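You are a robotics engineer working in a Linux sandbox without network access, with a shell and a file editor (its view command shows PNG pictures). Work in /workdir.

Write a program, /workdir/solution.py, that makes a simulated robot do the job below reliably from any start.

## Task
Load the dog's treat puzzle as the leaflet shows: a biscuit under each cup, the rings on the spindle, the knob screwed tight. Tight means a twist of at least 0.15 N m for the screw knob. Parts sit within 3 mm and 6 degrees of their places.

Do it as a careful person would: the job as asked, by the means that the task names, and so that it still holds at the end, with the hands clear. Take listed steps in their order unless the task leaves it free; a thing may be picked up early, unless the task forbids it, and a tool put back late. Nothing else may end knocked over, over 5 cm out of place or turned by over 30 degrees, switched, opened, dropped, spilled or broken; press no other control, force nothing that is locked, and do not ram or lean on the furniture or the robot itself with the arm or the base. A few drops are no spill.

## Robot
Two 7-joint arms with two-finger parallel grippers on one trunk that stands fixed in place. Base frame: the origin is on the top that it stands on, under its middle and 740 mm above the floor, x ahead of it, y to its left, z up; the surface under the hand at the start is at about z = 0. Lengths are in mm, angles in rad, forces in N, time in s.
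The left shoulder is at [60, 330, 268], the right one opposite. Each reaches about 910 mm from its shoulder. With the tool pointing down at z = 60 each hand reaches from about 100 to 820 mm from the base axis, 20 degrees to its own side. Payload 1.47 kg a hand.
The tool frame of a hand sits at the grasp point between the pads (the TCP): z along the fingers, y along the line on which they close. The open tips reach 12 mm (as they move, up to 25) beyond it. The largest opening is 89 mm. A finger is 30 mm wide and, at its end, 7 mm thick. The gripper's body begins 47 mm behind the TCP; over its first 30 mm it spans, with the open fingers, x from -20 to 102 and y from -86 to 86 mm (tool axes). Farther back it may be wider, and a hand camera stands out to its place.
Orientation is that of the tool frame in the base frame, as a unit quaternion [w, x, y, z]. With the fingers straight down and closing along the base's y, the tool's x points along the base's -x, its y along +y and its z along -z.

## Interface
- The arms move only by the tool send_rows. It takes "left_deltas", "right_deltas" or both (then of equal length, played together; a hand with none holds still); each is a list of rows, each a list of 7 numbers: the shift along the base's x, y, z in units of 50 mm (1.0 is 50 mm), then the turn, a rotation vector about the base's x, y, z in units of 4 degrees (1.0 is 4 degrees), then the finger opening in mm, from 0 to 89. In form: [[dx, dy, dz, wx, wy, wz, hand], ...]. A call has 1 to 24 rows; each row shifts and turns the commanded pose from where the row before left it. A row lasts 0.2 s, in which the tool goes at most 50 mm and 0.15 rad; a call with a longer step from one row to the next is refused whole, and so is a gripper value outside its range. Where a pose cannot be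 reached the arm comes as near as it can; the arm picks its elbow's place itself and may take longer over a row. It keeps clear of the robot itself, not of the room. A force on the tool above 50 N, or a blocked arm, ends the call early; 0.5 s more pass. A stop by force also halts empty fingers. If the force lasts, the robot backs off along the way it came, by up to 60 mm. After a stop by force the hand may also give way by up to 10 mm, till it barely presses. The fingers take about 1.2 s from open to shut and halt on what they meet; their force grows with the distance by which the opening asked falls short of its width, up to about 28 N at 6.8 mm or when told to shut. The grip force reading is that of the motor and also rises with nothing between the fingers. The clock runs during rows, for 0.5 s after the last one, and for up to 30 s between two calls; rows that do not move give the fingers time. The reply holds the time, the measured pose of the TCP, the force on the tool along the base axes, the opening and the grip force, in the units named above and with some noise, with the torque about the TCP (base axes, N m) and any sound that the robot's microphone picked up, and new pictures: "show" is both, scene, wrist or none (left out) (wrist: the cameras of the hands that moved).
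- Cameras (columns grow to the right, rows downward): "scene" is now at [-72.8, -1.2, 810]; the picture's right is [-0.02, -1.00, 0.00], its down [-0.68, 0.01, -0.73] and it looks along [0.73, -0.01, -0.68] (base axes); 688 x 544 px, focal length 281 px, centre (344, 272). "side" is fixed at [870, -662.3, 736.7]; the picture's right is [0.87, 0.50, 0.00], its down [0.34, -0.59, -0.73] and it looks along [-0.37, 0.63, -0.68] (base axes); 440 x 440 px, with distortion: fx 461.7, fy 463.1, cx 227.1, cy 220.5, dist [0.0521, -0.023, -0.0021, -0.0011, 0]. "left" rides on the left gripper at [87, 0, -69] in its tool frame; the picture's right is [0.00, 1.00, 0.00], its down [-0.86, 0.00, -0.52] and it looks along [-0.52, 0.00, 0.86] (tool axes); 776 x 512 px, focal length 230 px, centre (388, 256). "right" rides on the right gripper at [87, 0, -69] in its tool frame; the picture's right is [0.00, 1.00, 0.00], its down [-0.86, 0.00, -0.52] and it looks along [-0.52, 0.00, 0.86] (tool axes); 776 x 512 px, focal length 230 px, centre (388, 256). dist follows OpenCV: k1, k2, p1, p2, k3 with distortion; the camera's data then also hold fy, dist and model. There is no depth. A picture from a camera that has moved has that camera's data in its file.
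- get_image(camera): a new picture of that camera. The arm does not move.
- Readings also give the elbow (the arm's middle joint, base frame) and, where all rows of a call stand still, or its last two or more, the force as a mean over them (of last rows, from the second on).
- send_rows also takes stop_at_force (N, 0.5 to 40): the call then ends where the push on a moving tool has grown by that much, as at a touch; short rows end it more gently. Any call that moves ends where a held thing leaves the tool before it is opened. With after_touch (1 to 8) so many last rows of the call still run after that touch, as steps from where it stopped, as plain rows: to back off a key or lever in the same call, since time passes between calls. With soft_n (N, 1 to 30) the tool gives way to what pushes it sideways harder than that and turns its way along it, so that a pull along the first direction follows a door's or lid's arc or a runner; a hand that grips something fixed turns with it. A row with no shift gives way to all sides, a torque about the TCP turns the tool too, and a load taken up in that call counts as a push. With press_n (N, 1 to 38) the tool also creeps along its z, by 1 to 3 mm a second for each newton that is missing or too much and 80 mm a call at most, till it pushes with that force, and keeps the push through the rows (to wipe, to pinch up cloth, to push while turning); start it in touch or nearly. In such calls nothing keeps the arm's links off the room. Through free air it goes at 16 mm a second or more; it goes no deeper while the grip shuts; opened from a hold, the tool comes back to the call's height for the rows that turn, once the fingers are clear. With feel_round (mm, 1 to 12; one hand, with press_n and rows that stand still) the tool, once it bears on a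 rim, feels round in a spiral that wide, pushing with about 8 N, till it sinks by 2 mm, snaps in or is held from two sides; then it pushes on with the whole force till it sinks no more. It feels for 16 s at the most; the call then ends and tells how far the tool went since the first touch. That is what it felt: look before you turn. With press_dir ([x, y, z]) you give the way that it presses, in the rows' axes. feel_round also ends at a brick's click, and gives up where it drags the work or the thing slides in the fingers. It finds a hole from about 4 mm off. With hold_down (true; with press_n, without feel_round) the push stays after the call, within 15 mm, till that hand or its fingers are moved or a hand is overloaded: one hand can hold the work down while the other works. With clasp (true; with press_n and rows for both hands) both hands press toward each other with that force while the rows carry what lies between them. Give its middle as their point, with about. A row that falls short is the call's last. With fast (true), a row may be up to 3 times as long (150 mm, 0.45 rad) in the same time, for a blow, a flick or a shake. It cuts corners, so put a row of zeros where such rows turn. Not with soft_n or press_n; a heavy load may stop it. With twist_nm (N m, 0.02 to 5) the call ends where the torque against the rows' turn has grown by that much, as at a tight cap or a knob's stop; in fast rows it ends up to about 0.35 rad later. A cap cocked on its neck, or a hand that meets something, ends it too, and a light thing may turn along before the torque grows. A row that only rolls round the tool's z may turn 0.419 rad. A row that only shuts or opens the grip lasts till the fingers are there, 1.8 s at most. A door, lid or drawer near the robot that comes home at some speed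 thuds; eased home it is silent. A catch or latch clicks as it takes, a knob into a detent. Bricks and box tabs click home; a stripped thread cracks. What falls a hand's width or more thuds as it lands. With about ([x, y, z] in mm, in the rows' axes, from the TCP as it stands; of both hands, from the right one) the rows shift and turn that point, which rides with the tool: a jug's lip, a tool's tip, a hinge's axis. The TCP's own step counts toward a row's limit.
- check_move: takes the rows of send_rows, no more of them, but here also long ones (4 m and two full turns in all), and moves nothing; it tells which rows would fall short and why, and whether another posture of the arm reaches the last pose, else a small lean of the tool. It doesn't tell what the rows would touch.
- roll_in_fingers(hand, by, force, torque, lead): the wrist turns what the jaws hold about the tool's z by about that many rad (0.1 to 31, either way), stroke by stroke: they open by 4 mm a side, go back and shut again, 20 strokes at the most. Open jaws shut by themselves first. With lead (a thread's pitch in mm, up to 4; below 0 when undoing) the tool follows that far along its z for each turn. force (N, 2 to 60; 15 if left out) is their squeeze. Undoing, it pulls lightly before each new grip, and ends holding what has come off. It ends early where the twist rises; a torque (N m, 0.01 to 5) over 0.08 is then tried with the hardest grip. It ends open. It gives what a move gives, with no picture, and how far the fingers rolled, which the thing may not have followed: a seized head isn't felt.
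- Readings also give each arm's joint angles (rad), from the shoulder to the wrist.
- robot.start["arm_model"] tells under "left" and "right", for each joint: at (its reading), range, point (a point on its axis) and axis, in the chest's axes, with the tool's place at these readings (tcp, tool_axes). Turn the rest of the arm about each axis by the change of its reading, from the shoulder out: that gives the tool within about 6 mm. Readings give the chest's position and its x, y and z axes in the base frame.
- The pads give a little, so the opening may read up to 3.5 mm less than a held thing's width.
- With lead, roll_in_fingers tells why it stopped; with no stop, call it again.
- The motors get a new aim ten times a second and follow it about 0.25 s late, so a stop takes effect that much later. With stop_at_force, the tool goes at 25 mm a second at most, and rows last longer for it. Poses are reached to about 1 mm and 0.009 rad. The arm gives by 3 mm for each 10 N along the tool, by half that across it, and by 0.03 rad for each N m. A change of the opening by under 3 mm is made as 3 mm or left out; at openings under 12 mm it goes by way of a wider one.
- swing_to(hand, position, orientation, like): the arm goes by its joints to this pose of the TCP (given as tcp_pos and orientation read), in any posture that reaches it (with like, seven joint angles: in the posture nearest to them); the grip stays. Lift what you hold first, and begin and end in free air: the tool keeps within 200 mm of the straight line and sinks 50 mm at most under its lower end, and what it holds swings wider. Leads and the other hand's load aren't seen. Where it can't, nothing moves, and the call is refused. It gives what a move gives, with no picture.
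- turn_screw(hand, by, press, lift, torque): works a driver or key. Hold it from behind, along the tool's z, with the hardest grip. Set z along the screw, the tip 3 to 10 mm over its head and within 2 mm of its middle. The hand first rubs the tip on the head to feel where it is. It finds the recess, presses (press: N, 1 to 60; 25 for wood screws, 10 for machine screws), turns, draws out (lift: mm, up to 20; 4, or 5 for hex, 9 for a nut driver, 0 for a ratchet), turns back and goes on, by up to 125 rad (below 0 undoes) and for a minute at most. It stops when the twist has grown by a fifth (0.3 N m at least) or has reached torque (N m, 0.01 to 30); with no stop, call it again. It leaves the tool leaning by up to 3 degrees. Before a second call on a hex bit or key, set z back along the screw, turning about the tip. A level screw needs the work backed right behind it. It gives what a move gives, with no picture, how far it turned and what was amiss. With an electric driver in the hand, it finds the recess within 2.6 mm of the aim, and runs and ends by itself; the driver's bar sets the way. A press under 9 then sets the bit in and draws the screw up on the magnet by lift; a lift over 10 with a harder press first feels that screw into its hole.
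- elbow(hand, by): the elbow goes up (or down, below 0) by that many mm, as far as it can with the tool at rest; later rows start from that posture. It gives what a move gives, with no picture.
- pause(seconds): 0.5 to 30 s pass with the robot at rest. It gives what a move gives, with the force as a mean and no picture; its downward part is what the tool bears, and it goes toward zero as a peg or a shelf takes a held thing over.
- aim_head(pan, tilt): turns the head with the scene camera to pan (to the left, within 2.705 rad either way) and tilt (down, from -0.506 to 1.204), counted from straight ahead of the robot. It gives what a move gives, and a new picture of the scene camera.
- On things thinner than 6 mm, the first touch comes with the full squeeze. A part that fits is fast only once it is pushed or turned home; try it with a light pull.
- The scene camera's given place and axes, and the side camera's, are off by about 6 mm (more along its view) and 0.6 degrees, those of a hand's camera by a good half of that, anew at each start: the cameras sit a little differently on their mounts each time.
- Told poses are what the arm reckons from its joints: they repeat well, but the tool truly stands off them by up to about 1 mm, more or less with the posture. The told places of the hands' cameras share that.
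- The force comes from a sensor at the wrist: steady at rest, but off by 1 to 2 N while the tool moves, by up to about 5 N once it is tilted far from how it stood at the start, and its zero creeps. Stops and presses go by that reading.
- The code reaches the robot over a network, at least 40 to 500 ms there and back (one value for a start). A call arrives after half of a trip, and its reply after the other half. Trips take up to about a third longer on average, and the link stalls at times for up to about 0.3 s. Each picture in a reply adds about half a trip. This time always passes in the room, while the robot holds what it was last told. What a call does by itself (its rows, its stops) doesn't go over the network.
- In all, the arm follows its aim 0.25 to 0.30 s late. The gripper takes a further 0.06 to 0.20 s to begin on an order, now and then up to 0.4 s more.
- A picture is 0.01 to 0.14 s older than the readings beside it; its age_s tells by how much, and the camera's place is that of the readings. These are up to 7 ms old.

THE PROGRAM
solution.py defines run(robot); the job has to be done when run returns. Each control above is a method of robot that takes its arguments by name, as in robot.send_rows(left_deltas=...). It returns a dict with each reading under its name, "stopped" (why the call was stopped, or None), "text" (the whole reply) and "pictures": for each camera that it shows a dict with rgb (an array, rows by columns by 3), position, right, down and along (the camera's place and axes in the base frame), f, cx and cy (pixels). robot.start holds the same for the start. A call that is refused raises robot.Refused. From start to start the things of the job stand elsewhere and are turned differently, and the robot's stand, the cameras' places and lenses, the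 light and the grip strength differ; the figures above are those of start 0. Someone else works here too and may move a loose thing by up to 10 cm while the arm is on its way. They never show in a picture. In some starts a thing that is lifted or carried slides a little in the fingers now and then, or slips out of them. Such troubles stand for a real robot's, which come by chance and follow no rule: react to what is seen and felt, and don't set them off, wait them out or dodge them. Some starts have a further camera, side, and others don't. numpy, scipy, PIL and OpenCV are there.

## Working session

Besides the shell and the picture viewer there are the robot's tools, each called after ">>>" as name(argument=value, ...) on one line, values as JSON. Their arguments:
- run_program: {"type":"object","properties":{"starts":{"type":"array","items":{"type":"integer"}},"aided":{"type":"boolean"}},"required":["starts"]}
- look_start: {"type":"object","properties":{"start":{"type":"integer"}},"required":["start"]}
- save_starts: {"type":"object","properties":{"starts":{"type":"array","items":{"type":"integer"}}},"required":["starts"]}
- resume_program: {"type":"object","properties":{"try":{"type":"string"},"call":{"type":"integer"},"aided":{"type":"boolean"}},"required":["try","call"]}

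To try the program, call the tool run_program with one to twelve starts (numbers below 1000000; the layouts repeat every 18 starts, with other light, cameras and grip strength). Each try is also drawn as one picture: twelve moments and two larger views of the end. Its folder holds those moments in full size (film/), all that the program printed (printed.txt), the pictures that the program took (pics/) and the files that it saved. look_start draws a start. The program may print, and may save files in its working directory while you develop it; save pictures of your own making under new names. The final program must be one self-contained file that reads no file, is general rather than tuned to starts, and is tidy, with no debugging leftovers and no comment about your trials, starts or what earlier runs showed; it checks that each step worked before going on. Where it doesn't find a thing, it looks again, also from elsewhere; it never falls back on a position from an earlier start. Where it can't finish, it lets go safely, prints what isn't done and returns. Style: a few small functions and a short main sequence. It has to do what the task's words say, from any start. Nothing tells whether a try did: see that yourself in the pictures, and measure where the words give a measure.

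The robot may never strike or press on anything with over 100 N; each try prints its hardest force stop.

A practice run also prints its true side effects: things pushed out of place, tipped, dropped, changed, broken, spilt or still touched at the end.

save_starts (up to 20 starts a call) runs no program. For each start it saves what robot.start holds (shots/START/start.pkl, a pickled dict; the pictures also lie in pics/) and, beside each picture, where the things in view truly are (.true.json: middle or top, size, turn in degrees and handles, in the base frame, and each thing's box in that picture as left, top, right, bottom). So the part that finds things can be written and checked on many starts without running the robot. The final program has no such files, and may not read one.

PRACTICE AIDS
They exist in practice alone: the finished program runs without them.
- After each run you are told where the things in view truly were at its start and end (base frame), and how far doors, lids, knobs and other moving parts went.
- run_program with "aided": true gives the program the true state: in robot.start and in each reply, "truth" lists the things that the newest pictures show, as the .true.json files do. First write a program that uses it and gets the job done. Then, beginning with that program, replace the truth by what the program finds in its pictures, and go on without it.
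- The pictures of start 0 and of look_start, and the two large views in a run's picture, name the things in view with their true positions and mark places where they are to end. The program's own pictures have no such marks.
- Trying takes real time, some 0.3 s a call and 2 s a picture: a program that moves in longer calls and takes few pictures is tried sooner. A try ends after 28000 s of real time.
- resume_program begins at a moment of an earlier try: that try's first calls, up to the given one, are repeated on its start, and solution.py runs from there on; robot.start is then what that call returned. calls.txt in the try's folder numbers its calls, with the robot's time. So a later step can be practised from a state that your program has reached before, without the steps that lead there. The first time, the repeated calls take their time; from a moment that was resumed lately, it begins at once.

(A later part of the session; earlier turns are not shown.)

```bash
cd /workdir && ls && wc -l src/*.py && cat src/a_vision.py
```

```text
build.py
colstat.py
devlib.py
dv.py
geo.pkl
geo.py
geofit.py
geofit2.py
leaf.py
lib0.py
mont.py
pics
rect.py
runs
shots
slides.py
solution.py
src
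start0
summ.py
t_board.py
t_marrow.py
view
vis0.py
  406 src/a_vision.py
  164 src/b_hand.py
  304 src/c_task.py
   44 src/z_dev.py
  918 total
"""Loads the dog's treat puzzle in the order of its leaflet.

Every part is found by fitting its shape to the pictures of the hand cameras,
set down under force control, and looked at again before the next step begins.
Poses are 4 x 4 matrices in the base frame; lengths are in mm, angles in rad.
"""
from collections import namedtuple
from dataclasses import dataclass
from functools import lru_cache

import cv2
import numpy as np
from numpy import pi, radians
from numpy.linalg import inv, norm
from scipy.optimize import least_squares
from scipy.spatial.transform import Rotation


class Trouble(Exception):
    """A step did not work."""


# ---------------------------------------------------------------- poses

def pose(shift=(0, 0, 0), turn=(0, 0, 0)):
    T = np.eye(4)
    T[:3, :3] = Rotation.from_rotvec(turn).as_matrix()
    T[:3, 3] = shift
    return T


def nudged(T, shift=(0, 0, 0), turn=(0, 0, 0)):
    """T, turned about its own origin and shifted, both in the base's axes."""
    moved = pose(turn=turn) @ T
    moved[:3, 3] = T[:3, 3] + shift
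    return moved


def between(A, B):
    """The shift and the turn that nudge A to B."""
    turn = Rotation.from_matrix(B[:3, :3] @ A[:3, :3].T).as_rotvec()
    return B[:3, 3] - A[:3, 3], turn


def apply(T, points):
    return np.asarray(points) @ T[:3, :3].T + T[:3, 3]


def unit(v):
    return v / (norm(v, axis=-1, keepdims=True) + 1e-9)


def wrap(angle, period=2 * pi):
    return (angle + period / 2) % period - period / 2


def grid(*axes):
    return np.stack(np.meshgrid(*axes), -1).reshape(-1, len(axes)).astype(float)


def span(half, step):
    return np.arange(-half, half + step / 2, step)


# ---------------------------------------------------------------- the puzzle

# An upright prism or cone, round if it has no sides. r0 and r1 are its inner
# radius at the foot and at the top; its bore widens upward by flare.
Solid = namedtuple("Solid", "colour z0 z1 r0 r1 bore flare sides phase x y",
                   defaults=(0, 0, 0, 0, 0, 0))
Seat = namedtuple("Seat", "sides phase x y")
# width: between the jaws; hold: the height of the finger tips on the part.
Kind = namedtuple("Kind", "shape height width hold")

BOARD_TOP, SPINDLE_FOOT, SPINDLE_TOP = 20.6, 26.5, 91.1
SEATS = {"red": Seat(0, 0, -98, 42), "yellow": Seat(4, 0, 98, 42),
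         "green": Seat(6, pi / 6, -98, -42), "blue": Seat(5, -pi / 2, 98, -42)}


def seat_shape(colour):
    seat = SEATS[colour]
    return (Solid(colour, BOARD_TOP, BOARD_TOP + 8, 24.25, 24.25, 20.2, 1.7, *seat),
            Solid(colour, BOARD_TOP, BOARD_TOP + 5, 14.6, 14.6, 11.6, 1.0, 0, 0, seat.x, seat.y))


def cup_shape(colour):
    return (Solid(colour, 0, 27.9, 19.4, 19.4, 0, 0, *SEATS[colour][:2]),
            Solid(colour, 27.9, 47.9, 7.3, 8.8))


KINDS = {
    "board": Kind(sum(map(seat_shape, SEATS), ()) + (
        Solid(None, BOARD_TOP, SPINDLE_FOOT, 17.8, 17.8),
        Solid(None, SPINDLE_FOOT, SPINDLE_TOP, 6, 6)), SPINDLE_TOP, 0, 0),
    "marrow biscuit": Kind((Solid("tan", 0.8, 18.8, 10, 10), Solid(None, 18.8, 19.6, 9, 8.6),
                            Solid("brown", 19.6, 19.8, 5.4, 5.4)), 20, 20, 10.5),
    "ring biscuit": Kind((Solid("brown", 0.2, 11.5, 21, 21, 8.6),), 12, 42, 2),
    "chew ring": Kind((Solid("purple", 0, 11.9, 24.55, 24.55, 6.6),), 12, 50, 2),
    "screw knob": Kind((Solid("orange", 0, 17.2, 17.6, 17.8),
                        Solid("orange", 17.2, 23.9, 16, 15)), 28, 36, 3),
    **{f"{colour} cup": Kind(cup_shape(colour), 48, 20, 31) for colour in SEATS},
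}

# The range of hue, in degrees, and the least saturation of each colour.
COLOURS = {"red": (-14, 12, 0.4), "brown": (12, 29, 0.33), "orange": (14, 37, 0.5),
           "tan": (12, 41, 0.27), "yellow": (35, 62, 0.58), "green": (95, 148, 0.36),
           "blue": (205, 236, 0.38), "purple": (244, 290, 0.27)}


@dataclass(eq=False)
class Thing:
    kind: str
    T: np.ndarray

    @property
    def shape(self):
        return KINDS[self.kind].shape

    @property
    def middle(self):
        return apply(self.T, (0, 0, KINDS[self.kind].height / 2))


def contains(solid, points, margin=0.1):
    x, y = points[..., 0] - solid.x, points[..., 1] - solid.y
    r = np.hypot(x, y)
    if solid.sides:
        r *= np.cos(wrap(np.arctan2(y, x) - solid.phase, 2 * pi / solid.sides))
    z = points[..., 2]
    up = (z - solid.z0) / (solid.z1 - solid.z0)
    inner = solid.bore + solid.flare * up + margin if solid.bore else -1
    return ((z > solid.z0 + margin) & (z < solid.z1 - margin)
            & (r > inner) & (r < solid.r0 + (solid.r1 - solid.r0) * up - margin))


def level(angles):
    return np.stack([np.cos(angles), np.sin(angles), np.zeros_like(angles)], -1)


def rim(solid, radius, z, pitch):
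    """Points along one level edge of a solid, and the edge's direction there."""
    if solid.sides:
        half = pi / solid.sides
        count = max(1, int(2 * radius * np.tan(half) / pitch))
        angles = solid.phase + np.repeat(np.arange(solid.sides), count) * 2 * half
        along = np.tile(np.linspace(-1, 1, count + 2)[1:-1], solid.sides) * np.tan(half)
    else:
        angles = np.linspace(0, 2 * pi, max(6, int(2 * pi * radius / pitch)), endpoint=False)
        along = 0 * angles
    ways = level(angles + pi / 2)
    return radius * (level(angles) + along[:, None] * ways) + (solid.x, solid.y, z), ways


@lru_cache(None)
def rims(shape):
    found = []
    for s in shape:
        found += [rim(s, s.r0, s.z0, 2), rim(s, s.r1, s.z1, 2)]
        if s.bore:
            found += [rim(s, s.bore, s.z0, 2), rim(s, s.bore + s.flare, s.z1, 2)]
    return found


def flanks(solid, eye):
    """Points along a solid's upright edges, or along its outline as seen from eye."""
    axis = np.array([solid.x, solid.y, 0])
    if solid.sides:
        half = pi / solid.sides
        outs = level(solid.phase + (2 * np.arange(solid.sides) + 1) * half) / np.cos(half)
    else:
        x, y, z = eye - axis
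        radius = solid.r0 + (solid.r1 - solid.r0) * (z - solid.z0) / (solid.z1 - solid.z0)
        spread = np.arccos(np.clip(radius / (np.hypot(x, y) + 1e-9), -1, 1))
        outs = level(np.arctan2(y, x) + np.array([spread, -spread]))
    up = np.linspace(0, 1, int((solid.z1 - solid.z0) / 2) + 2)[1:-1, None]
    for out in outs:
        foot = axis + solid.r0 * out + (0, 0, solid.z0)
        rise = (solid.r1 - solid.r0) * out + (0, 0, solid.z1 - solid.z0)
        yield foot + up * rise, np.ones_like(up) * unit(rise)


def edges(shape, eye):
    found = rims(shape) + [edge for solid in shape for edge in flanks(solid, eye)]
    return np.vstack([p for p, _ in found]), np.vstack([w for _, w in found])


@lru_cache(None)
def flesh(shape):
    """Points well inside the shape, by the colour that they show."""
    points = {}
    for s in shape:
        if s.colour:
            radius = (s.r0 + s.bore + s.flare / 2) / 2 if s.bore else 0.6 * s.r0
            ups = (0.2, 0.8) if s.z1 - s.z0 > 15 else (0.6,)
            for up in ups:
                points.setdefault(s.colour, []).append(
                    rim(s, radius, s.z0 + up * (s.z1 - s.z0), 14)[0])
    return {colour: np.vstack(p) for colour, p in points.items()}


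# ---------------------------------------------------------------- the gripper

MOUNT = pose((86.6, 0, -68.6), (0, -0.5436, 0)) @ pose(turn=(0, 0, pi / 2))


def tip(opening):
    """How far the finger tips reach beyond the TCP: they swing on 55 mm links."""
    return np.sqrt(55 ** 2 - (opening / 2 - 9) ** 2) - 30


def finger_boxes(opening):
    """Low and high corners, in the tool frame, of boxes round the fingers."""
    end, y = tip(opening), opening / 2
    boxes = [((-19, -y - 30, -60), (19, y + 30, end - 37))]
    for thick, back in ((7, 0), (14, 14)):
        boxes += [((-15, y, end - 37), (15, y + thick, end - back)),
                  ((-15, -y - thick, end - 37), (15, -y, end - back))]
    return np.array(boxes, float)


# ---------------------------------------------------------------- seeing

def lookup(image, pixels):
    """The image's values at an array of pixels; zero outside of it."""
    flat = pixels.reshape(-1, 2).astype(np.float32)
    rows = np.resize(flat, (len(flat) // 4096 + 1, min(4096, len(flat) + 1), 2))
    values = cv2.remap(image, rows, None, cv2.INTER_LINEAR)
    channels = image.shape[2:]
    return values.reshape(-1, *channels)[:len(flat)].reshape(*pixels.shape[:-1], *channels)


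def colour_maps(rgb):
    hsv = cv2.cvtColor(cv2.GaussianBlur(rgb.astype(np.float32) / 255, (0, 0), 1), cv2.COLOR_RGB2HSV)
    maps = {}
    for colour, (low, high, least) in COLOURS.items():
        off = np.abs(wrap(hsv[..., 0] - (low + high) / 2, 360)) - (high - low) / 2
        match = np.clip(0.5 - off / 4, 0, 1) * np.clip(0.5 + (hsv[..., 1] - least) / 0.12, 0, 1)
        maps[colour] = cv2.GaussianBlur(match.astype(np.float32), (0, 0), 1)
    return maps


def gradients(rgb):
    """Colour slopes in linear light, where blur does not move an edge."""
    light = cv2.GaussianBlur((rgb.astype(np.float32) / 255) ** 2.2, (0, 0), 0.6)
    around = cv2.GaussianBlur(light.mean(2), (0, 0), 6)[..., None] + 0.01
    gain = 0.2 / around ** 0.6
    return cv2.Scharr(light, -1, 1, 0) * gain, cv2.Scharr(light, -1, 0, 1) * gain


class View:
    """A picture of a hand camera, ready for matching shapes."""

    def __init__(self, picture, opening, camera_error):
        self.told = pose(picture["position"])
        axes = np.array([picture["right"], picture["down"], picture["along"]]).T
        self.told[:3, :3] = Rotation.from_matrix(axes).as_matrix()
        self.camera = self.told @ camera_error
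        self.tool = self.told @ inv(MOUNT)
        self.opening = opening
        self.f = picture["f"]
        self.centre = np.array([picture["cx"], picture["cy"]]) - 0.5
        self.colours = colour_maps(picture["rgb"])
        self.gx, self.gy = gradients(picture["rgb"])
        self.ridges = [self.ridge_map(k * pi / 8) for k in range(8)]

    def ridge_map(self, angle):
        """Where there is an edge across this direction, give or take a pixel."""
        along, across = (self.gx * np.float32(np.cos(a)) + self.gy * np.float32(np.sin(a))
                         for a in (angle, angle + pi / 2))
        strength = np.clip(norm(along, axis=2) - 0.7 * norm(across, axis=2), 0, 1)
        return cv2.GaussianBlur(cv2.dilate(strength, np.ones((3, 3))), (0, 0), 1)

    def project(self, points, camera=None):
        seen = apply(inv(self.camera if camera is None else camera), points)
        return self.f * seen[..., :2] / np.maximum(seen[..., 2:], 1) + self.centre

    def sees(self, points, things=()):
        """Which points lie in the picture, hidden by neither the hand nor the things."""
        eye = self.camera[:3, 3]
        pixels = self.project(points)
        clear = ((pixels > 4) & (pixels < self.centre * (2, 1.58) - 4)).all(1)
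        start, end = apply(inv(self.tool), eye), apply(inv(self.tool), points)
        for low, high in finger_boxes(self.opening):
            a, b = ((corner - start) / (end - start + 1e-9) for corner in (low - 0.8, high + 0.8))
            clear &= np.minimum(a, b).max(1) > np.minimum(np.maximum(a, b).min(1), 1)
        for thing in things:
            local = apply(inv(thing.T), points)
            rays = unit(apply(inv(thing.T), eye) - local)
            for s in thing.shape:
                size = np.hypot(1.25 * max(s.r0, s.r1), (s.z1 - s.z0) / 2)
                gap = (s.x, s.y, (s.z0 + s.z1) / 2) - local
                ahead = (gap * rays).sum(1)
                near = np.flatnonzero(clear & (norm(gap - ahead[:, None] * rays, axis=1) < size))
                steps = np.maximum(ahead[near, None] - size, 0.5) + np.arange(0, 2 * size, 0.9)
                marched = local[near, None] + steps[..., None] * rays[near, None]
                clear[near[contains(s, marched).any(1)]] = False
        return clear

    def outline(self, thing, others=()):
        """The thing's visible edge points, and the edges' normals in the picture."""
        points, ways = edges(thing.shape, apply(inv(thing.T), self.camera[:3, 3]))
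        ahead, points = apply(thing.T, points + 0.1 * ways), apply(thing.T, points)
        shown = self.sees(points, [thing, *others])
        ways = unit(self.project(ahead[shown]) - self.project(points[shown]))
        return points[shown], ways[:, ::-1] * (-1, 1)

    def nearest_edges(self, pixels, normals, reach):
        """How far along each normal the picture's edge lies, and its strength."""
        steps = span(reach + 0.5, 0.5)
        slope = 0
        for aside in (-1, 0, 1):
            line = pixels + aside * normals[:, ::-1] * (1, -1)
            line = line[:, None] + steps[:, None] * normals[:, None]
            slope = slope + (lookup(self.gx, line) * normals[:, None, :1]
                             + lookup(self.gy, line) * normals[:, None, 1:]) / 3
        slope = norm(slope, axis=2)
        before, here, after = slope[:, :-2], slope[:, 1:-1], slope[:, 2:]
        peaks = ((here >= before) & (here > after)) * here * np.exp(-(steps[1:-1] / reach) ** 2)
        best = np.arange(len(pixels)), peaks.argmax(1)
        bend = np.minimum(before[best] - 2 * here[best] + after[best], -1e-6)
        offsets = steps[1:-1][best[1]] + np.clip((before[best] - after[best]) / bend / 4, -0.5, 0.5)
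        return offsets, np.minimum(here[best], 1) * (peaks[best] > 0)

    def colour_match(self, thing, shifts, others=None):
        """The share of the thing that shows its colour, for each shift of it."""
        shares = []
        for colour, points in flesh(thing.shape).items():
            points = apply(thing.T, points)
            if others is not None:
                points = points[self.sees(points, others)]
            if len(points):
                shares.append(lookup(self.colours[colour], self.project(points + shifts[:, None])).mean(1))
        if not shares:
            return np.zeros(len(shifts))
        return np.mean(shares, 0) if thing.kind == "board" else np.min(shares, 0)

    def edge_match(self, thing, shifts, others=()):
        """The share of the thing's edges that the picture shows, for each shift of it."""
        points, normals = self.outline(thing, others)
        bins = np.round(np.arctan2(normals[:, 1], normals[:, 0]) * 8 / pi).astype(int) % 8
        pixels = self.project(points + shifts[:, None])
        total = sum(lookup(self.ridges[k], pixels[:, bins == k]).sum(1) for k in range(8))
        return total / (len(points) + 10)

    def likeness(self, thing, others=()):
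        """From 0 to 1: how well the picture bears out the thing at its exact pose."""
        points, normals = self.outline(thing, others)
        offsets, strength = self.nearest_edges(self.project(points), normals, 2)
        sharp = (np.minimum(2 * strength, 1) * np.exp(-(offsets / 1.2) ** 2)).sum() / (len(points) + 10)
        return sharp * min(1, self.colour_match(thing, np.zeros((1, 3)), others)[0] / 0.7)


def fit(views, thing, slack, others=(), axes=np.eye(3), reaches=(4, 3, 3, 2, 2, 2, 1.5, 1.5, 1.5)):
    """The thing, moved so that its edges lie on those of the pictures.

    slack is how far it may well be from its pose: three shifts and three turns
    in degrees, along the given axes.
    """
    basis = np.kron(np.eye(2), axes)
    prior = basis @ np.diag(1 / np.r_[slack[:3], radians(slack[3:])] ** 2) @ basis.T
    fitted = Thing(thing.kind, thing.T)
    for reach in reaches:
        normal, pull = prior.copy(), prior @ np.concatenate(between(fitted.T, thing.T))
        for view in views:
            points, normals = view.outline(fitted, others)
            pixels = view.project(points)
            offsets, strength = view.nearest_edges(pixels, normals, reach)
            slopes = np.stack([((view.project(points + 0.01 * e) - pixels) * normals).sum(1) * 100
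                               for e in np.eye(3)], 1)
            slopes = np.hstack([slopes, np.cross(points - fitted.T[:3, 3], slopes)])
            weights = (strength / (1 + (offsets / (0.45 * reach)) ** 2)) ** 2
            normal += slopes.T @ (slopes * weights[:, None])
            pull += slopes.T @ (offsets * weights)
        change = 1.3 * np.linalg.solve(normal, pull)
        fitted.T = nudged(fitted.T, change[:3], change[3:])
    return fitted


def candidates(view, kind, poses, shifts, others=(), count=1, apart=8):
    """The best matches of a kind among all these poses, each under all these shifts."""
    colours = [view.colour_match(Thing(kind, T), shifts) for T in poses]
    least = max(0.1, 0.6 * np.max(colours))
    scored = []
    for T, colour in zip(poses, colours):
        likely = np.flatnonzero(colour > least)
        patches = np.round(shifts[likely] / 50)
        for patch in np.unique(patches, axis=0):
            among = likely[(patches == patch).all(1)]
            middle = shifts[among].mean(0)
            score = colour[among] * view.edge_match(
                Thing(kind, nudged(T, middle)), shifts[among] - middle, others)
            scored.append((score.max(), Thing(kind, nudged(T, shifts[among[score.argmax()]]))))
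    best = []
    for _, thing in sorted(scored, key=lambda entry: -entry[0]):
        if len(best) < count and all(norm(thing.middle - b.middle) >= apart for b in best):
            best.append(thing)
    return best


def search_board(view, around):
    """The board's pose in one picture, with no trust in the camera's place, or None."""
    turns = [pose((*around[:2], 0), (0, 0, yaw)) for yaw in np.arange(0, 2 * pi, radians(4))]
    for rough in candidates(view, "board", turns, grid(span(200, 5), span(200, 5), [0])):
        turns = [nudged(rough.T, turn=(0, 0, yaw)) for yaw in radians(span(3, 1))]
        for board in candidates(view, "board", turns, grid(span(4, 1), span(4, 1), span(10, 2))):
            return fit([view], board, (10, 10, 10, 1, 1, 3))
```

```bash
cd /workdir && cat src/b_hand.py src/c_task.py src/z_dev.py build.py dv.py mont.py
```

```text
# ---------------------------------------------------------------- the hands

DOWN = pose(turn=(0, pi, 0))
CLEAR = 108             # what is higher than this passes over everything on the top
NEAREST = 370           # a searching hand keeps this far out, away from the leaflet


def tool_pose(position, yaw, pitch=0):
    """Fingers down; at yaw 0 the camera is on the robot's side, and pitch leans them its way."""
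    return pose(position, (0, 0, yaw)) @ DOWN @ pose(turn=(0, pitch, 0))


class Hand:
    def __init__(self, robot, side):
        self.robot, self.side = robot, side
        self.sign = 1 if side == "left" else -1
        self.shoulder = np.array([60, 330 * self.sign, 268])
        self.camera_error = np.eye(4)
        self.opening = 89
        self.held = None        # the held thing, with its pose in the tool frame
        self.offset = 0         # from the told TCP to the one that the camera's place implies
        self.read(robot.start)
        told = View(robot.start["pictures"][side], self.opening, self.camera_error).tool
        self.offset, self.tool = told[:3, 3] - self.tool[:3, 3], told

    def read(self, reply):
        w, x, y, z = reply[f"{self.side}_orientation"]
        self.tool = pose(np.add(reply[f"{self.side}_tcp_pos"], self.offset),
                         Rotation.from_quat((x, y, z, w)).as_rotvec())
        self.width = reply[f"{self.side}_width"]
        self.reply = reply
        return reply

    def send(self, steps, **options):
        """Plays (shift, turn) steps; tells whether they were stopped."""
        rows = [np.r_[np.divide(shift, 50), np.degrees(turn) / 4, self.opening].tolist()
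                for shift, turn in steps]
        for first in range(0, len(rows), 24):
            deltas = {f"{self.side}_deltas": rows[first:first + 24]}
            if self.read(self.robot.send_rows(**deltas, **options))["stopped"]:
                log('   stop', self.reply['stopped'][:90], self.tool[:3, 3], self.reply[self.side + '_contact_force'])  #DEV
                return True
        return False

    def rest(self, rows=1, **options):
        return self.send([(np.zeros(3), np.zeros(3))] * rows, **options)

    def look(self):
        self.rest(show="wrist")
        view = View(self.reply["pictures"][self.side], self.width, self.camera_error)
        self.tool = view.tool
        view.n = dev_record(self)  #DEV
        return view

    def set_opening(self, opening):
        self.opening = float(np.clip(opening, 0, 89))
        self.rest()

    def yaw(self, tool):
        """The tool's yaw, counted within the range of this hand's wrist."""
        middle = self.sign * radians(155)
        return middle + wrap(np.arctan2(-tool[0, 1], tool[1, 1]) - middle)

    def reaches(self, tool):
        """Whether the arm gets there with a bent elbow and the wrist well within its range."""
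        axis = tool[:3, 2]
        flange = tool[:3, 3] - 247 * axis
        inward = self.shoulder - flange
        wrist = flange + 76 * unit(inward - (inward @ axis) * axis)
        return (200 < norm(wrist - self.shoulder) < 600
                and radians(55) < self.sign * self.yaw(tool) < radians(255))

    def steps(self, start, goal, stride):
        swing = self.yaw(goal) - self.yaw(start)
        shift, lean = between(start, nudged(goal, turn=(0, 0, -swing)))
        count = int(max(norm(shift) / stride, (abs(swing) + norm(lean)) / 0.14)) + 1
        way = [nudged(nudged(start, k * shift, k * lean), turn=(0, 0, k * swing))
               for k in np.linspace(0, 1, count + 1)]
        return [between(a, b) for a, b in zip(way, way[1:])]

    def move(self, *goals):
        way = zip((self.tool, *goals), goals)
        if self.send([step for start, goal in way for step in self.steps(start, goal, 40)]):
            raise Trouble(f"the {self.side} arm was stopped: {self.reply['stopped']}")

    def feel(self, goal, force=4):
        """Goes slowly to the goal or to a touch; tells how far short it stayed."""
        self.send(self.steps(self.tool, goal, 4), stop_at_force=force)
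        return norm(between(self.tool, goal)[0])

    def carried(self, tool=None):
        return Thing(self.held.kind, (self.tool if tool is None else tool) @ self.held.T)

    def raised(self, tool):
        """The pose, lifted till the fingers and their load pass over everything."""
        points = [apply(tool, [(x, 0, 25) for x in (-15, 15)])]
        if self.held:
            points += [apply(self.carried(tool).T, p) for p, _ in rims(self.held.shape)]
        return nudged(tool, (0, 0, max(0, CLEAR - np.vstack(points)[:, 2].min())))

    def travel(self, goal):
        """Up, and across to above the goal."""
        self.move(self.raised(self.tool), self.raised(goal))

    def outward(self, point):
        """The yaw that puts the camera on the side away from the shoulder."""
        x, y = point[:2] - self.shoulder[:2]
        return self.sign * np.clip(pi + self.sign * np.arctan2(y, x), radians(110), radians(200))

    def look_down_on(self, point, height):
        yaw = self.outward(np.asarray(point, float))
        x, y, _ = point + 60 * level(np.array(yaw))
        self.travel(tool_pose((max(x, NEAREST), y, height), yaw))
        return self.look()

    def park(self):
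        goal = tool_pose((430, 400 * self.sign, 230), self.sign * radians(160))
        if norm(between(self.tool, goal)[0]) > 5:
            self.travel(goal)

    def grips(self):
        return -5 < self.width - KINDS[self.held.kind].width < 4

    def let_go(self):
        """Opens a little and rises."""
        self.set_opening(max(self.width, self.opening) + 12)
        self.held = None
        self.move(self.raised(self.tool))


def calibrate(hand, around):
    """Finds the board, and from several views of it the camera's true place on the hand."""
    landmarks = grid((-98, 98), (-42, 42), (BOARD_TOP, 60))
    sightings = []
    for yaw, height in ((70, 190), (130, 135), (190, 190), (240, 135)):
        hand.travel(tool_pose((*around[:2], height), hand.sign * radians(yaw)))
        view = hand.look()
        board = search_board(view, around)
        log('calib', view.n, board and (board.T[:3, 3], view.likeness(board)))  #DEV
        if board and view.likeness(board) > 0.4:
            around = board.T[:3, 3]
            sightings.append((view, board, view.project(apply(board.T, landmarks))))
    if len(sightings) < 3:
        raise Trouble("the puzzle board is not to be seen")

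    def unpack(x):
        return pose(x[:3], x[3:6]), pose((x[6], x[7], 0), (0, 0, x[8]))

    def misfit(x):
        error, T = unpack(x)
        return np.concatenate([x[:3] / 6, x[3:6] / 0.012] + [
            (view.project(apply(T, landmarks), view.told @ error) - pixels).ravel()
            for view, _, pixels in sightings])

    T = sightings[-1][1].T
    guess = np.r_[np.zeros(6), T[:2, 3], np.arctan2(T[1, 0], T[0, 0])]
    solved = least_squares(misfit, guess, x_scale="jac", loss="soft_l1", f_scale=0.5)
    hand.camera_error, T = unpack(solved.x)
    log('calibrated', solved.x[:3], np.degrees(solved.x[3:6]), 'board', solved.x[6:8], np.degrees(solved.x[8]), 'rms', solved.fun[6:].reshape(len(sightings), -1).std(1))  #DEV
    if np.abs(solved.fun[6:]).mean() > 1:
        raise Trouble("the views of the puzzle board disagree")
    return Thing("board", T)


# ---------------------------------------------------------------- the work top

# place: the foot of the part in the board's frame; mouth: the height where it enters.
Step = namedtuple("Step", "kind place mouth")
LEAFLET = (
    [Step("marrow biscuit", (s.x, s.y, BOARD_TOP), BOARD_TOP + 5) for s in SEATS.values()]
    + [Step(f"{c} cup", (s.x, s.y, BOARD_TOP), BOARD_TOP + 8) for c, s in SEATS.items()]
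    + [Step(kind, (0, 0, SPINDLE_FOOT + 12 * n), SPINDLE_TOP) for n, kind in enumerate(
        ("ring biscuit", "chew ring", "ring biscuit", "chew ring", "screw knob"))])
LOOKOUTS = ((500, 300, 0), (500, -350, 0), (500, 80, 0), (500, -130, 0))
SURE = 0.42             # the likeness from which a thing counts as seen


def symmetry(kind):
    """The turn after which a part looks the same, or 0 for a round one."""
    sides = KINDS[kind].shape[0].sides
    return 2 * pi / sides if sides else 0


def resting_poses(kind):
    yaws = np.arange(0, symmetry(kind), radians(9)) if symmetry(kind) else [0]
    return [pose(turn=(0, 0, yaw)) for yaw in yaws]


class Bench:
    """What is known of the things on the top, and the two hands that work there."""

    def __init__(self, robot):
        self.left, self.right = Hand(robot, "left"), Hand(robot, "right")
        self.board = None
        self.loose = []
        self.done = []

    def use(self, hand):
        (self.left if hand is self.right else self.right).park()
        return hand

    def nearer(self, point):
        return self.use(self.left if point[1] > -20 else self.right)

    def fixed(self):
        """The board, and the parts that are in their places on it."""
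        return [self.board] + [Thing(s.kind, self.board.T @ pose(s.place)) for s in self.done]

    def floor(self, points):
        """The height of what lies under these points: the board, else a tray or the top."""
        on_board = (np.abs(apply(inv(self.board.T), points)[..., :2]) < (150, 85)).all(-1)
        return np.where(on_board, BOARD_TOP, 2)

    def track_board(self, view, others=()):
        """Brings the board's pose up to date from a picture of it."""
        others = [*self.fixed()[1:], *others]
        slack = (3, 3, 0.7, 0.15, 0.15, 2)
        start = Thing("board", pose((*self.board.T[:2, 3], 0), (0, 0, np.arctan2(self.board.T[1, 0], self.board.T[0, 0]))))
        board = fit([view], start, slack, others)
        log('   board', view.n, board.T[:3, 3], np.degrees(between(start.T, board.T)[1]), 'like', view.likeness(board, others))  #DEV
        if view.likeness(board, others) < SURE:
            board = search_board(view, start.T[:3, 3])
            if not board or view.likeness(board) < SURE:
                raise Trouble("the puzzle board is not where it was")
        self.board = board

    def detect(self, view, kind, around, radius):
        """The loose parts of a kind that a picture shows near a point, the surest first."""
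        spots = grid(span(radius, 3), span(radius, 3), [0]) + (*around[:2], 0)
        spots[:, 2] = self.floor(spots)
        fixed, found = self.fixed(), []
        for rough in candidates(view, kind, resting_poses(kind), spots, fixed, 8, 18):
            part = fit([view], rough, (3, 3, 2, 0.1, 0.1, 6), fixed)
            likeness = view.likeness(part, fixed)
            if likeness > 0.25: log('   cand', view.n, kind, part.T[:3, 3], likeness)  #DEV
            if likeness > SURE and all(norm(part.middle - t.middle) > 16 for t in fixed):
                found.append((likeness, part))
        found.sort(key=lambda entry: -entry[0])
        parts = []
        for _, part in found:
            if all(norm(part.middle - p.middle) > 12 for p in parts):
                parts.append(part)
        return parts

    def note(self, part):
        self.forget(part)
        self.loose.append(part)

    def forget(self, part):
        self.loose = [t for t in self.loose if norm(t.middle - part.middle) > 15]

    def survey(self, lookout, kinds):
        view = self.nearer(lookout).look_down_on(lookout, 200)
        for kind in kinds:
            for part in self.detect(view, kind, lookout, 210):
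                self.note(part)

    def find(self, kind):
        """A loose part of this kind, freshly seen from close above, and that view."""
        for lookout in (None, *LOOKOUTS):
            if lookout:
                self.survey(lookout, [kind])
            for known in [t for t in self.loose if t.kind == kind]:
                view = self.nearer(known.middle).look_down_on(known.middle, 135)
                self.forget(known)
                for part in self.detect(view, kind, known.middle, 45):
                    if norm(part.middle - known.middle) < 45:
                        self.note(part)
                        return part, view
        raise Trouble(f"no {kind} is to be seen")

    def obstacles(self, part):
        """Points on everything but this part."""
        points = [apply(self.board.T, grid(span(150, 6), span(84, 6), [BOARD_TOP - 1]))]
        for thing in self.fixed() + self.loose:
            if thing is not part:
                points.append(apply(thing.T, edges(thing.shape, np.array([1e3, 0, 0]))[0]))
        return np.vstack(points)


# ---------------------------------------------------------------- picking

def grasp_pose(part, yaw, pitch):
    kind = KINDS[part.kind]
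    tips = tool_pose(apply(part.T, (0, 0, kind.hold + 5 * abs(np.sin(pitch)))), yaw, pitch)
    return tips @ pose((0, 0, -tip(kind.width)))


def clearance(tool, opening, points):
    """How far the open hand stays from the points on its way down."""
    boxes = [*finger_boxes(opening), np.array([(-20, -86, -200), (102, 86, -47)])]
    local = apply(inv(tool), points[norm(points[:, :2] - tool[:2, 3], axis=1) < 200])
    gaps = [norm(np.maximum(np.maximum(low - local, local - high), 0), axis=1) for low, high in boxes]
    return np.min(gaps, initial=50)


def clutter(view, part, tool, opening):
    """How much of an edge, such as a tray's rim, shows where the fingers go down."""
    beside = np.arange(KINDS[part.kind].width / 2 + 4, opening / 2 + 12, 1.5)
    points = apply(tool, grid(span(17, 2), np.r_[beside, -beside], [tip(opening) - 6]))
    pixels = view.project(points[view.sees(points, [part])])
    slope = np.hypot(norm(lookup(view.gx, pixels), axis=1), norm(lookup(view.gy, pixels), axis=1))
    return np.clip(slope - 0.4, 0, 1).sum() / (len(pixels) + 1)


def goal_poses(bench, step):
    """The poses of a part in its place that are as good as each other."""
    yaws = np.arange(0, 2 * pi - 1e-6, symmetry(step.kind) or radians(15))
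    return [bench.board.T @ pose(step.place, (0, 0, yaw)) for yaw in yaws]


def plan(bench, step, part, view):
    """The hand, the grasp's yaw and pitch, and the tool's pose at the part's place."""
    opening = KINDS[part.kind].width + 14
    obstacles, goals, plans = bench.obstacles(part), goal_poses(bench, step), []
    for yaw in radians(np.arange(0, 360, 10)):
        for pitch in radians((0, 10, 20, 28)):
            grasp = grasp_pose(part, yaw, pitch)
            hands = [hand for hand in (bench.left, bench.right) if hand.reaches(grasp)]
            if not hands:
                continue
            gap = clearance(grasp, opening, obstacles)
            cost = 4 * pitch + max(0, 6 - gap) + 8 * clutter(view, part, grasp, opening)
            for hand in hands:
                for goal in goals:
                    tool = goal @ inv(part.T) @ grasp
                    if hand.reaches(tool):
                        awkward = sum(wrap(hand.yaw(T) - hand.outward(T[:3, 3])) ** 2 for T in (grasp, tool))
                        far = hand.sign * part.middle[1] < -20
                        plans.append((cost + 0.3 * awkward + 0.5 * far, hand, yaw, pitch, goal, gap))
    if not plans:
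        raise Trouble(f"the {part.kind} is out of reach")
    best = min(plans, key=lambda entry: entry[0])
    log('  plan', best[0], best[1].side, np.degrees(best[2:4]), 'gap', best[5])  #DEV
    return best[1:5]


def pick(bench, hand, part, above, yaw, pitch):
    hand.opening = KINDS[part.kind].width + 14
    ready = nudged(grasp_pose(part, yaw, pitch), (0, 0, 26))
    hand.travel(ready)
    if hand.feel(ready) > 3:
        raise Trouble(f"something is in the way of the {part.kind}")
    view = hand.look()
    others = [t for t in bench.fixed() + bench.loose if t is not part]
    seen = fit([above, view], part, (3, 3, 3, 0.1, 0.1, 6), others)
    log('  pre', view.n, seen.T[:3, 3], between(part.T, seen.T)[0], 'like', view.likeness(seen, others))  #DEV
    if view.likeness(seen, others) < SURE:
        raise Trouble(f"the {part.kind} is not where it was")
    grasp = grasp_pose(seen, yaw, pitch)
    hand.move(nudged(grasp, (0, 0, 24)))
    if hand.feel(grasp) > 2.5:
        raise Trouble(f"the fingers met something beside the {part.kind}")
    hand.set_opening(0)
    hand.held = Thing(part.kind, inv(hand.tool) @ seen.T)
    hand.held.T[1, 3] = 0
    log('  grip', hand.width, hand.held.T[:3, 3], hand.reply[hand.side + '_contact_force'])  #DEV
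    if not hand.grips():
        hand.let_go()
        raise Trouble(f"the fingers missed the {part.kind}")
    bench.forget(part)
    watch_held(hand, hand.look())


# ---------------------------------------------------------------- placing

def watch_held(hand, view):
    """Brings the pose of the held part up to date from a picture."""
    if not hand.grips():
        raise Trouble(f"the {hand.held.kind} has slipped out")
    axes, expected = view.tool[:3, :3], hand.carried()
    near = fit([view], expected, (0.1, 0.5, 2, 0.5, 2, 2), axes=axes)
    d, r = between(expected.T, near.T); log('   held', view.n, d @ axes, np.degrees(r @ axes), 'like', view.likeness(near), 'w', hand.width, dev_held(hand))  #DEV


def seating_pose(bench, hand, step):
    """The tool's pose that puts the held part in its place, with the least turn."""
    part = hand.carried()
    upright = nudged(part.T, turn=np.cross(part.T[:3, 2], (0, 0, 1)))
    if symmetry(step.kind):
        spin = min((between(upright, goal)[1] for goal in goal_poses(bench, step)), key=norm)
        upright = nudged(upright, turn=(0, 0, spin[2]))
    upright[:3, 3] = apply(bench.board.T, step.place)
    return upright @ inv(hand.held.T)


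def line_up(bench, hand, step):
    """Brings the held part to just above its place, by sight; gives the pose to end at."""
    lift = (0, 0, step.mouth - step.place[2] + 4)
    for _ in range(3):
        view = hand.look()
        watch_held(hand, view)
        bench.track_board(view, [hand.carried()])
        seated = seating_pose(bench, hand, step)
        hover = nudged(seated, lift)
        shift, turn = between(hand.tool, hover)
        log('   off', shift, np.degrees(turn))  #DEV
        if norm(shift[:2]) < 0.6 and abs(shift[2]) < 2 and norm(turn) < radians(0.8):
            break
        if shift[2] < -3:
            hand.move(nudged(hover, (0, 0, -shift[2])))
            hand.feel(hover)
        else:
            hand.move(hover)
    return seated


def insert(bench, hand, step):
    for attempt in range(3):
        seated = line_up(bench, hand, step)
        hand.feel(nudged(seated, (0, 0, -2)))
        gap = hand.tool[2, 3] - seated[2, 3]
        log('  insert gap', gap, between(hand.tool, seated)[0], hand.reply[hand.side + '_contact_force'], hand.width)  #DEV
        if gap < (12.5 if step.kind == "screw knob" else 2.5):
            return
        hand.move(nudged(hand.tool, (0, 0, 4)))
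    raise Trouble(f"the {step.kind} does not go in")


def in_place(bench, hand, step):
    view = hand.look()
    expected = Thing(step.kind, bench.board.T @ pose(step.place))
    bench.track_board(view, [expected])
    expected = Thing(step.kind, bench.board.T @ pose(step.place))
    others = [t for t in bench.fixed() if not (t.kind == "marrow biscuit" and "cup" in step.kind)]
    part = fit([view], expected, (2, 2, 1, 2, 2, 3), others)
    shift, turn = between(expected.T, part.T)
    log('  check', view.n, shift, np.degrees(turn), 'like', view.likeness(part, others))  #DEV
    return True


def load(bench, step):
    part, view = bench.find(step.kind)
    hand, yaw, pitch, goal = plan(bench, step, part, view)
    pick(bench, bench.use(hand), part, view, yaw, pitch)
    hand.travel(goal @ inv(hand.held.T))
    insert(bench, hand, step)
    if step.kind == "screw knob":  #DEV
        dev_knob(bench, hand, step)  #DEV
    hand.let_go()
    if not in_place(bench, hand, step):
        raise Trouble(f"the {step.kind} does not sit right")


def run(robot):
    bench = Bench(robot)
    bench.left.park()
    bench.board = calibrate(bench.use(bench.left), (500, -50))
    bench.survey(LOOKOUTS[0], [kind for kind in KINDS if kind != "board" and "biscuit" not in kind])
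    calibrate(bench.use(bench.right), bench.board.T[:3, 3])
    bench.survey(LOOKOUTS[1], ["marrow biscuit", "ring biscuit"])
    for step in LEAFLET:
        for attempt in range(3):
            log('STEP', step.kind, step.place, attempt, 't', bench.left.reply['clock'], bench.right.reply['clock'])  #DEV
            try:
                load(bench, step)
                bench.done.append(step)
                break
            except Trouble as trouble:
                print('TROUBLE', trouble)
                dev_truth(bench.left)  #DEV
                for hand in (bench.left, bench.right):
                    if hand.held:
                        hand.let_go()
        else:
            return


import pickle, os
np.set_printoptions(precision=2, suppress=True, linewidth=200)
_n = [0]
def fmt(x):
    if isinstance(x, (tuple, list)): return '(' + ' '.join(fmt(y) for y in x) + ')'
    if isinstance(x, np.ndarray): return '[' + ' '.join(f'{y:.2f}' for y in x.ravel()) + ']'
    return f'{x:.2f}' if isinstance(x, (float, np.floating)) else str(x)
def log(*a): print(*[fmt(x) for x in a], flush=True)
def dev_record(hand):
    _n[0] += 1
    r = dict(hand.reply); r['pictures'] = {k: {**p, 'rgb': cv2.imencode('.png', p['rgb'])[1]} for k, p in r['pictures'].items()}
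    pickle.dump(dict(reply=r, side=hand.side, err=hand.camera_error, held=hand.held and (hand.held.kind, hand.held.T)), open(f'v{_n[0]:03d}.pkl', 'wb'))
    return f'v{_n[0]}'
def dev_truth(hand):
    if 'truth' in hand.reply:
        for t in hand.robot.get_image(camera='scene')['truth']:
            if t['tilt']: log('   TRUTH', t['name'], t['centre'], t['yaw'], t['tilt'])
def dev_held(hand):
    c = hand.carried()
    ts = [t for t in hand.reply.get('truth', []) if t['name'] == c.kind]
    if not ts: return ''
    t = min(ts, key=lambda t: norm(np.array(t['centre']) - c.middle))
    return 'TRUE ' + fmt((np.array(t['centre']) - c.middle) @ hand.tool[:3, :3]) + f" tilt {t['tilt']}"
def dev_knob(bench, hand, step):
    def state():
        r = hand.robot.get_image(camera=hand.side)
        log('   ', [(t['name'], t['centre'], t['yaw'], t['tilt']) for t in r.get('truth', []) if t['name'] in ('screw knob', 'puzzle board')])
    state()
    for i in range(4):
        r = hand.read(hand.robot.roll_in_fingers(hand=hand.side, by=25, force=15, torque=0.16, lead=1.75))
        log('  roll', hand.tool[:3, 3], r[hand.side + '_moment'], hand.width, r['stopped'], r['text'].split('head pan')[1].split('\n')[1:])
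        hand.opening = hand.width
        state()
        if 'twist' in r['text']: break
    m0 = r[hand.side + '_moment']
    hand.set_opening(0)
    log('  shut', hand.reply[hand.side + '_moment'], hand.reply[hand.side + '_contact_force'], hand.width)
    for k in range(12):
        st = hand.send([(np.zeros(3), (0, 0, radians(-1)))] * 2)
        log('  twist', k, hand.reply[hand.side + '_moment'], hand.reply[hand.side + '_contact_force'], np.degrees(hand.yaw(hand.tool)))
        if abs(hand.reply[hand.side + '_moment'][2] - m0[2]) > 0.25 or st: break
    state()
import sys
mode=sys.argv[1] if len(sys.argv)>1 else 'dev'
src=lambda names:''.join(open(f'/workdir/src/{f}.py').read() for f in names)
import glob,os
parts=sorted(os.path.basename(p)[:-3] for p in glob.glob('/workdir/src/*.py') if 'dev' not in p)
dev=src(parts+['z_dev'])
final=''.join(l for l in src(parts).splitlines(True) if not l.rstrip().endswith('#DEV'))
compile(dev,'dev','exec'); compile(final,'final','exec')
open('/workdir/devlib.py','w').write(dev)
if mode!='lib': open('/workdir/solution.py','w').write(final if mode=='final' else dev)
import pickle, cv2, numpy as np, importlib, sys
import devlib as S
from devlib import *
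from mont import mont
def loadv(run,n):
    d=pickle.load(open(f'/workdir/runs/{run}/v{n:03d}.pkl','rb'))
    r=d['reply']; side=d['side']
    p=dict(r['pictures'][side]); p['rgb']=cv2.imdecode(p['rgb'],1)
    v=View(p,r[side+'_width'],d['err']); v.rgb=p['rgb']; v.reply=r; v.side=side; v.n=n
    v.held=d['held'] and Thing(d['held'][0], v.tool@d['held'][1])
    v.truth=r.get('truth')
    return v
def overlay(v,things,centre=None,half=70,z=5,others=(),cols=((255,0,0),(0,255,0),(0,255,255),(255,255,0))):
    c=v.project(things[0].middle if centre is None else np.array(centre,float))
    x0,y0=int(c[0]-half),int(c[1]-half)
    M=np.array([[z,0,-x0*z+(z-1)/2],[0,z,-y0*z+(z-1)/2]],float)
    im=cv2.warpAffine(v.rgb,M,(2*half*z,2*half*z),flags=cv2.INTER_CUBIC)
    for t,col in zip(things,cols*5):
        if t is None: continue
        pts,_=v.outline(t,others)
        for p in v.project(pts):
            q=M@np.r_[p,1]
            cv2.circle(im,(int(round(q[0])),int(round(q[1]))),1,col,-1)
    cv2.putText(im,f'v{v.n}',(5,20),0,0.6,(255,255,255),2)
    return im
import sys,numpy as np
from PIL import Image
def mont(files,out,cols=3,scale=1.0,crop=None):
    ims=[Image.open(f).convert('RGB') if isinstance(f,str) else Image.fromarray(f) for f in files]
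    if crop: ims=[i.crop(crop) for i in ims]
    ims=[i.resize((int(i.width*scale),int(i.height*scale)),Image.LANCZOS) for i in ims]
    w=max(i.width for i in ims);h=max(i.height for i in ims)
    rows=(len(ims)+cols-1)//cols
    M=Image.new('RGB',(w*cols,h*rows))
    for k,i in enumerate(ims): M.paste(i,((k%cols)*w,(k//cols)*h))
    M.save(out)
```

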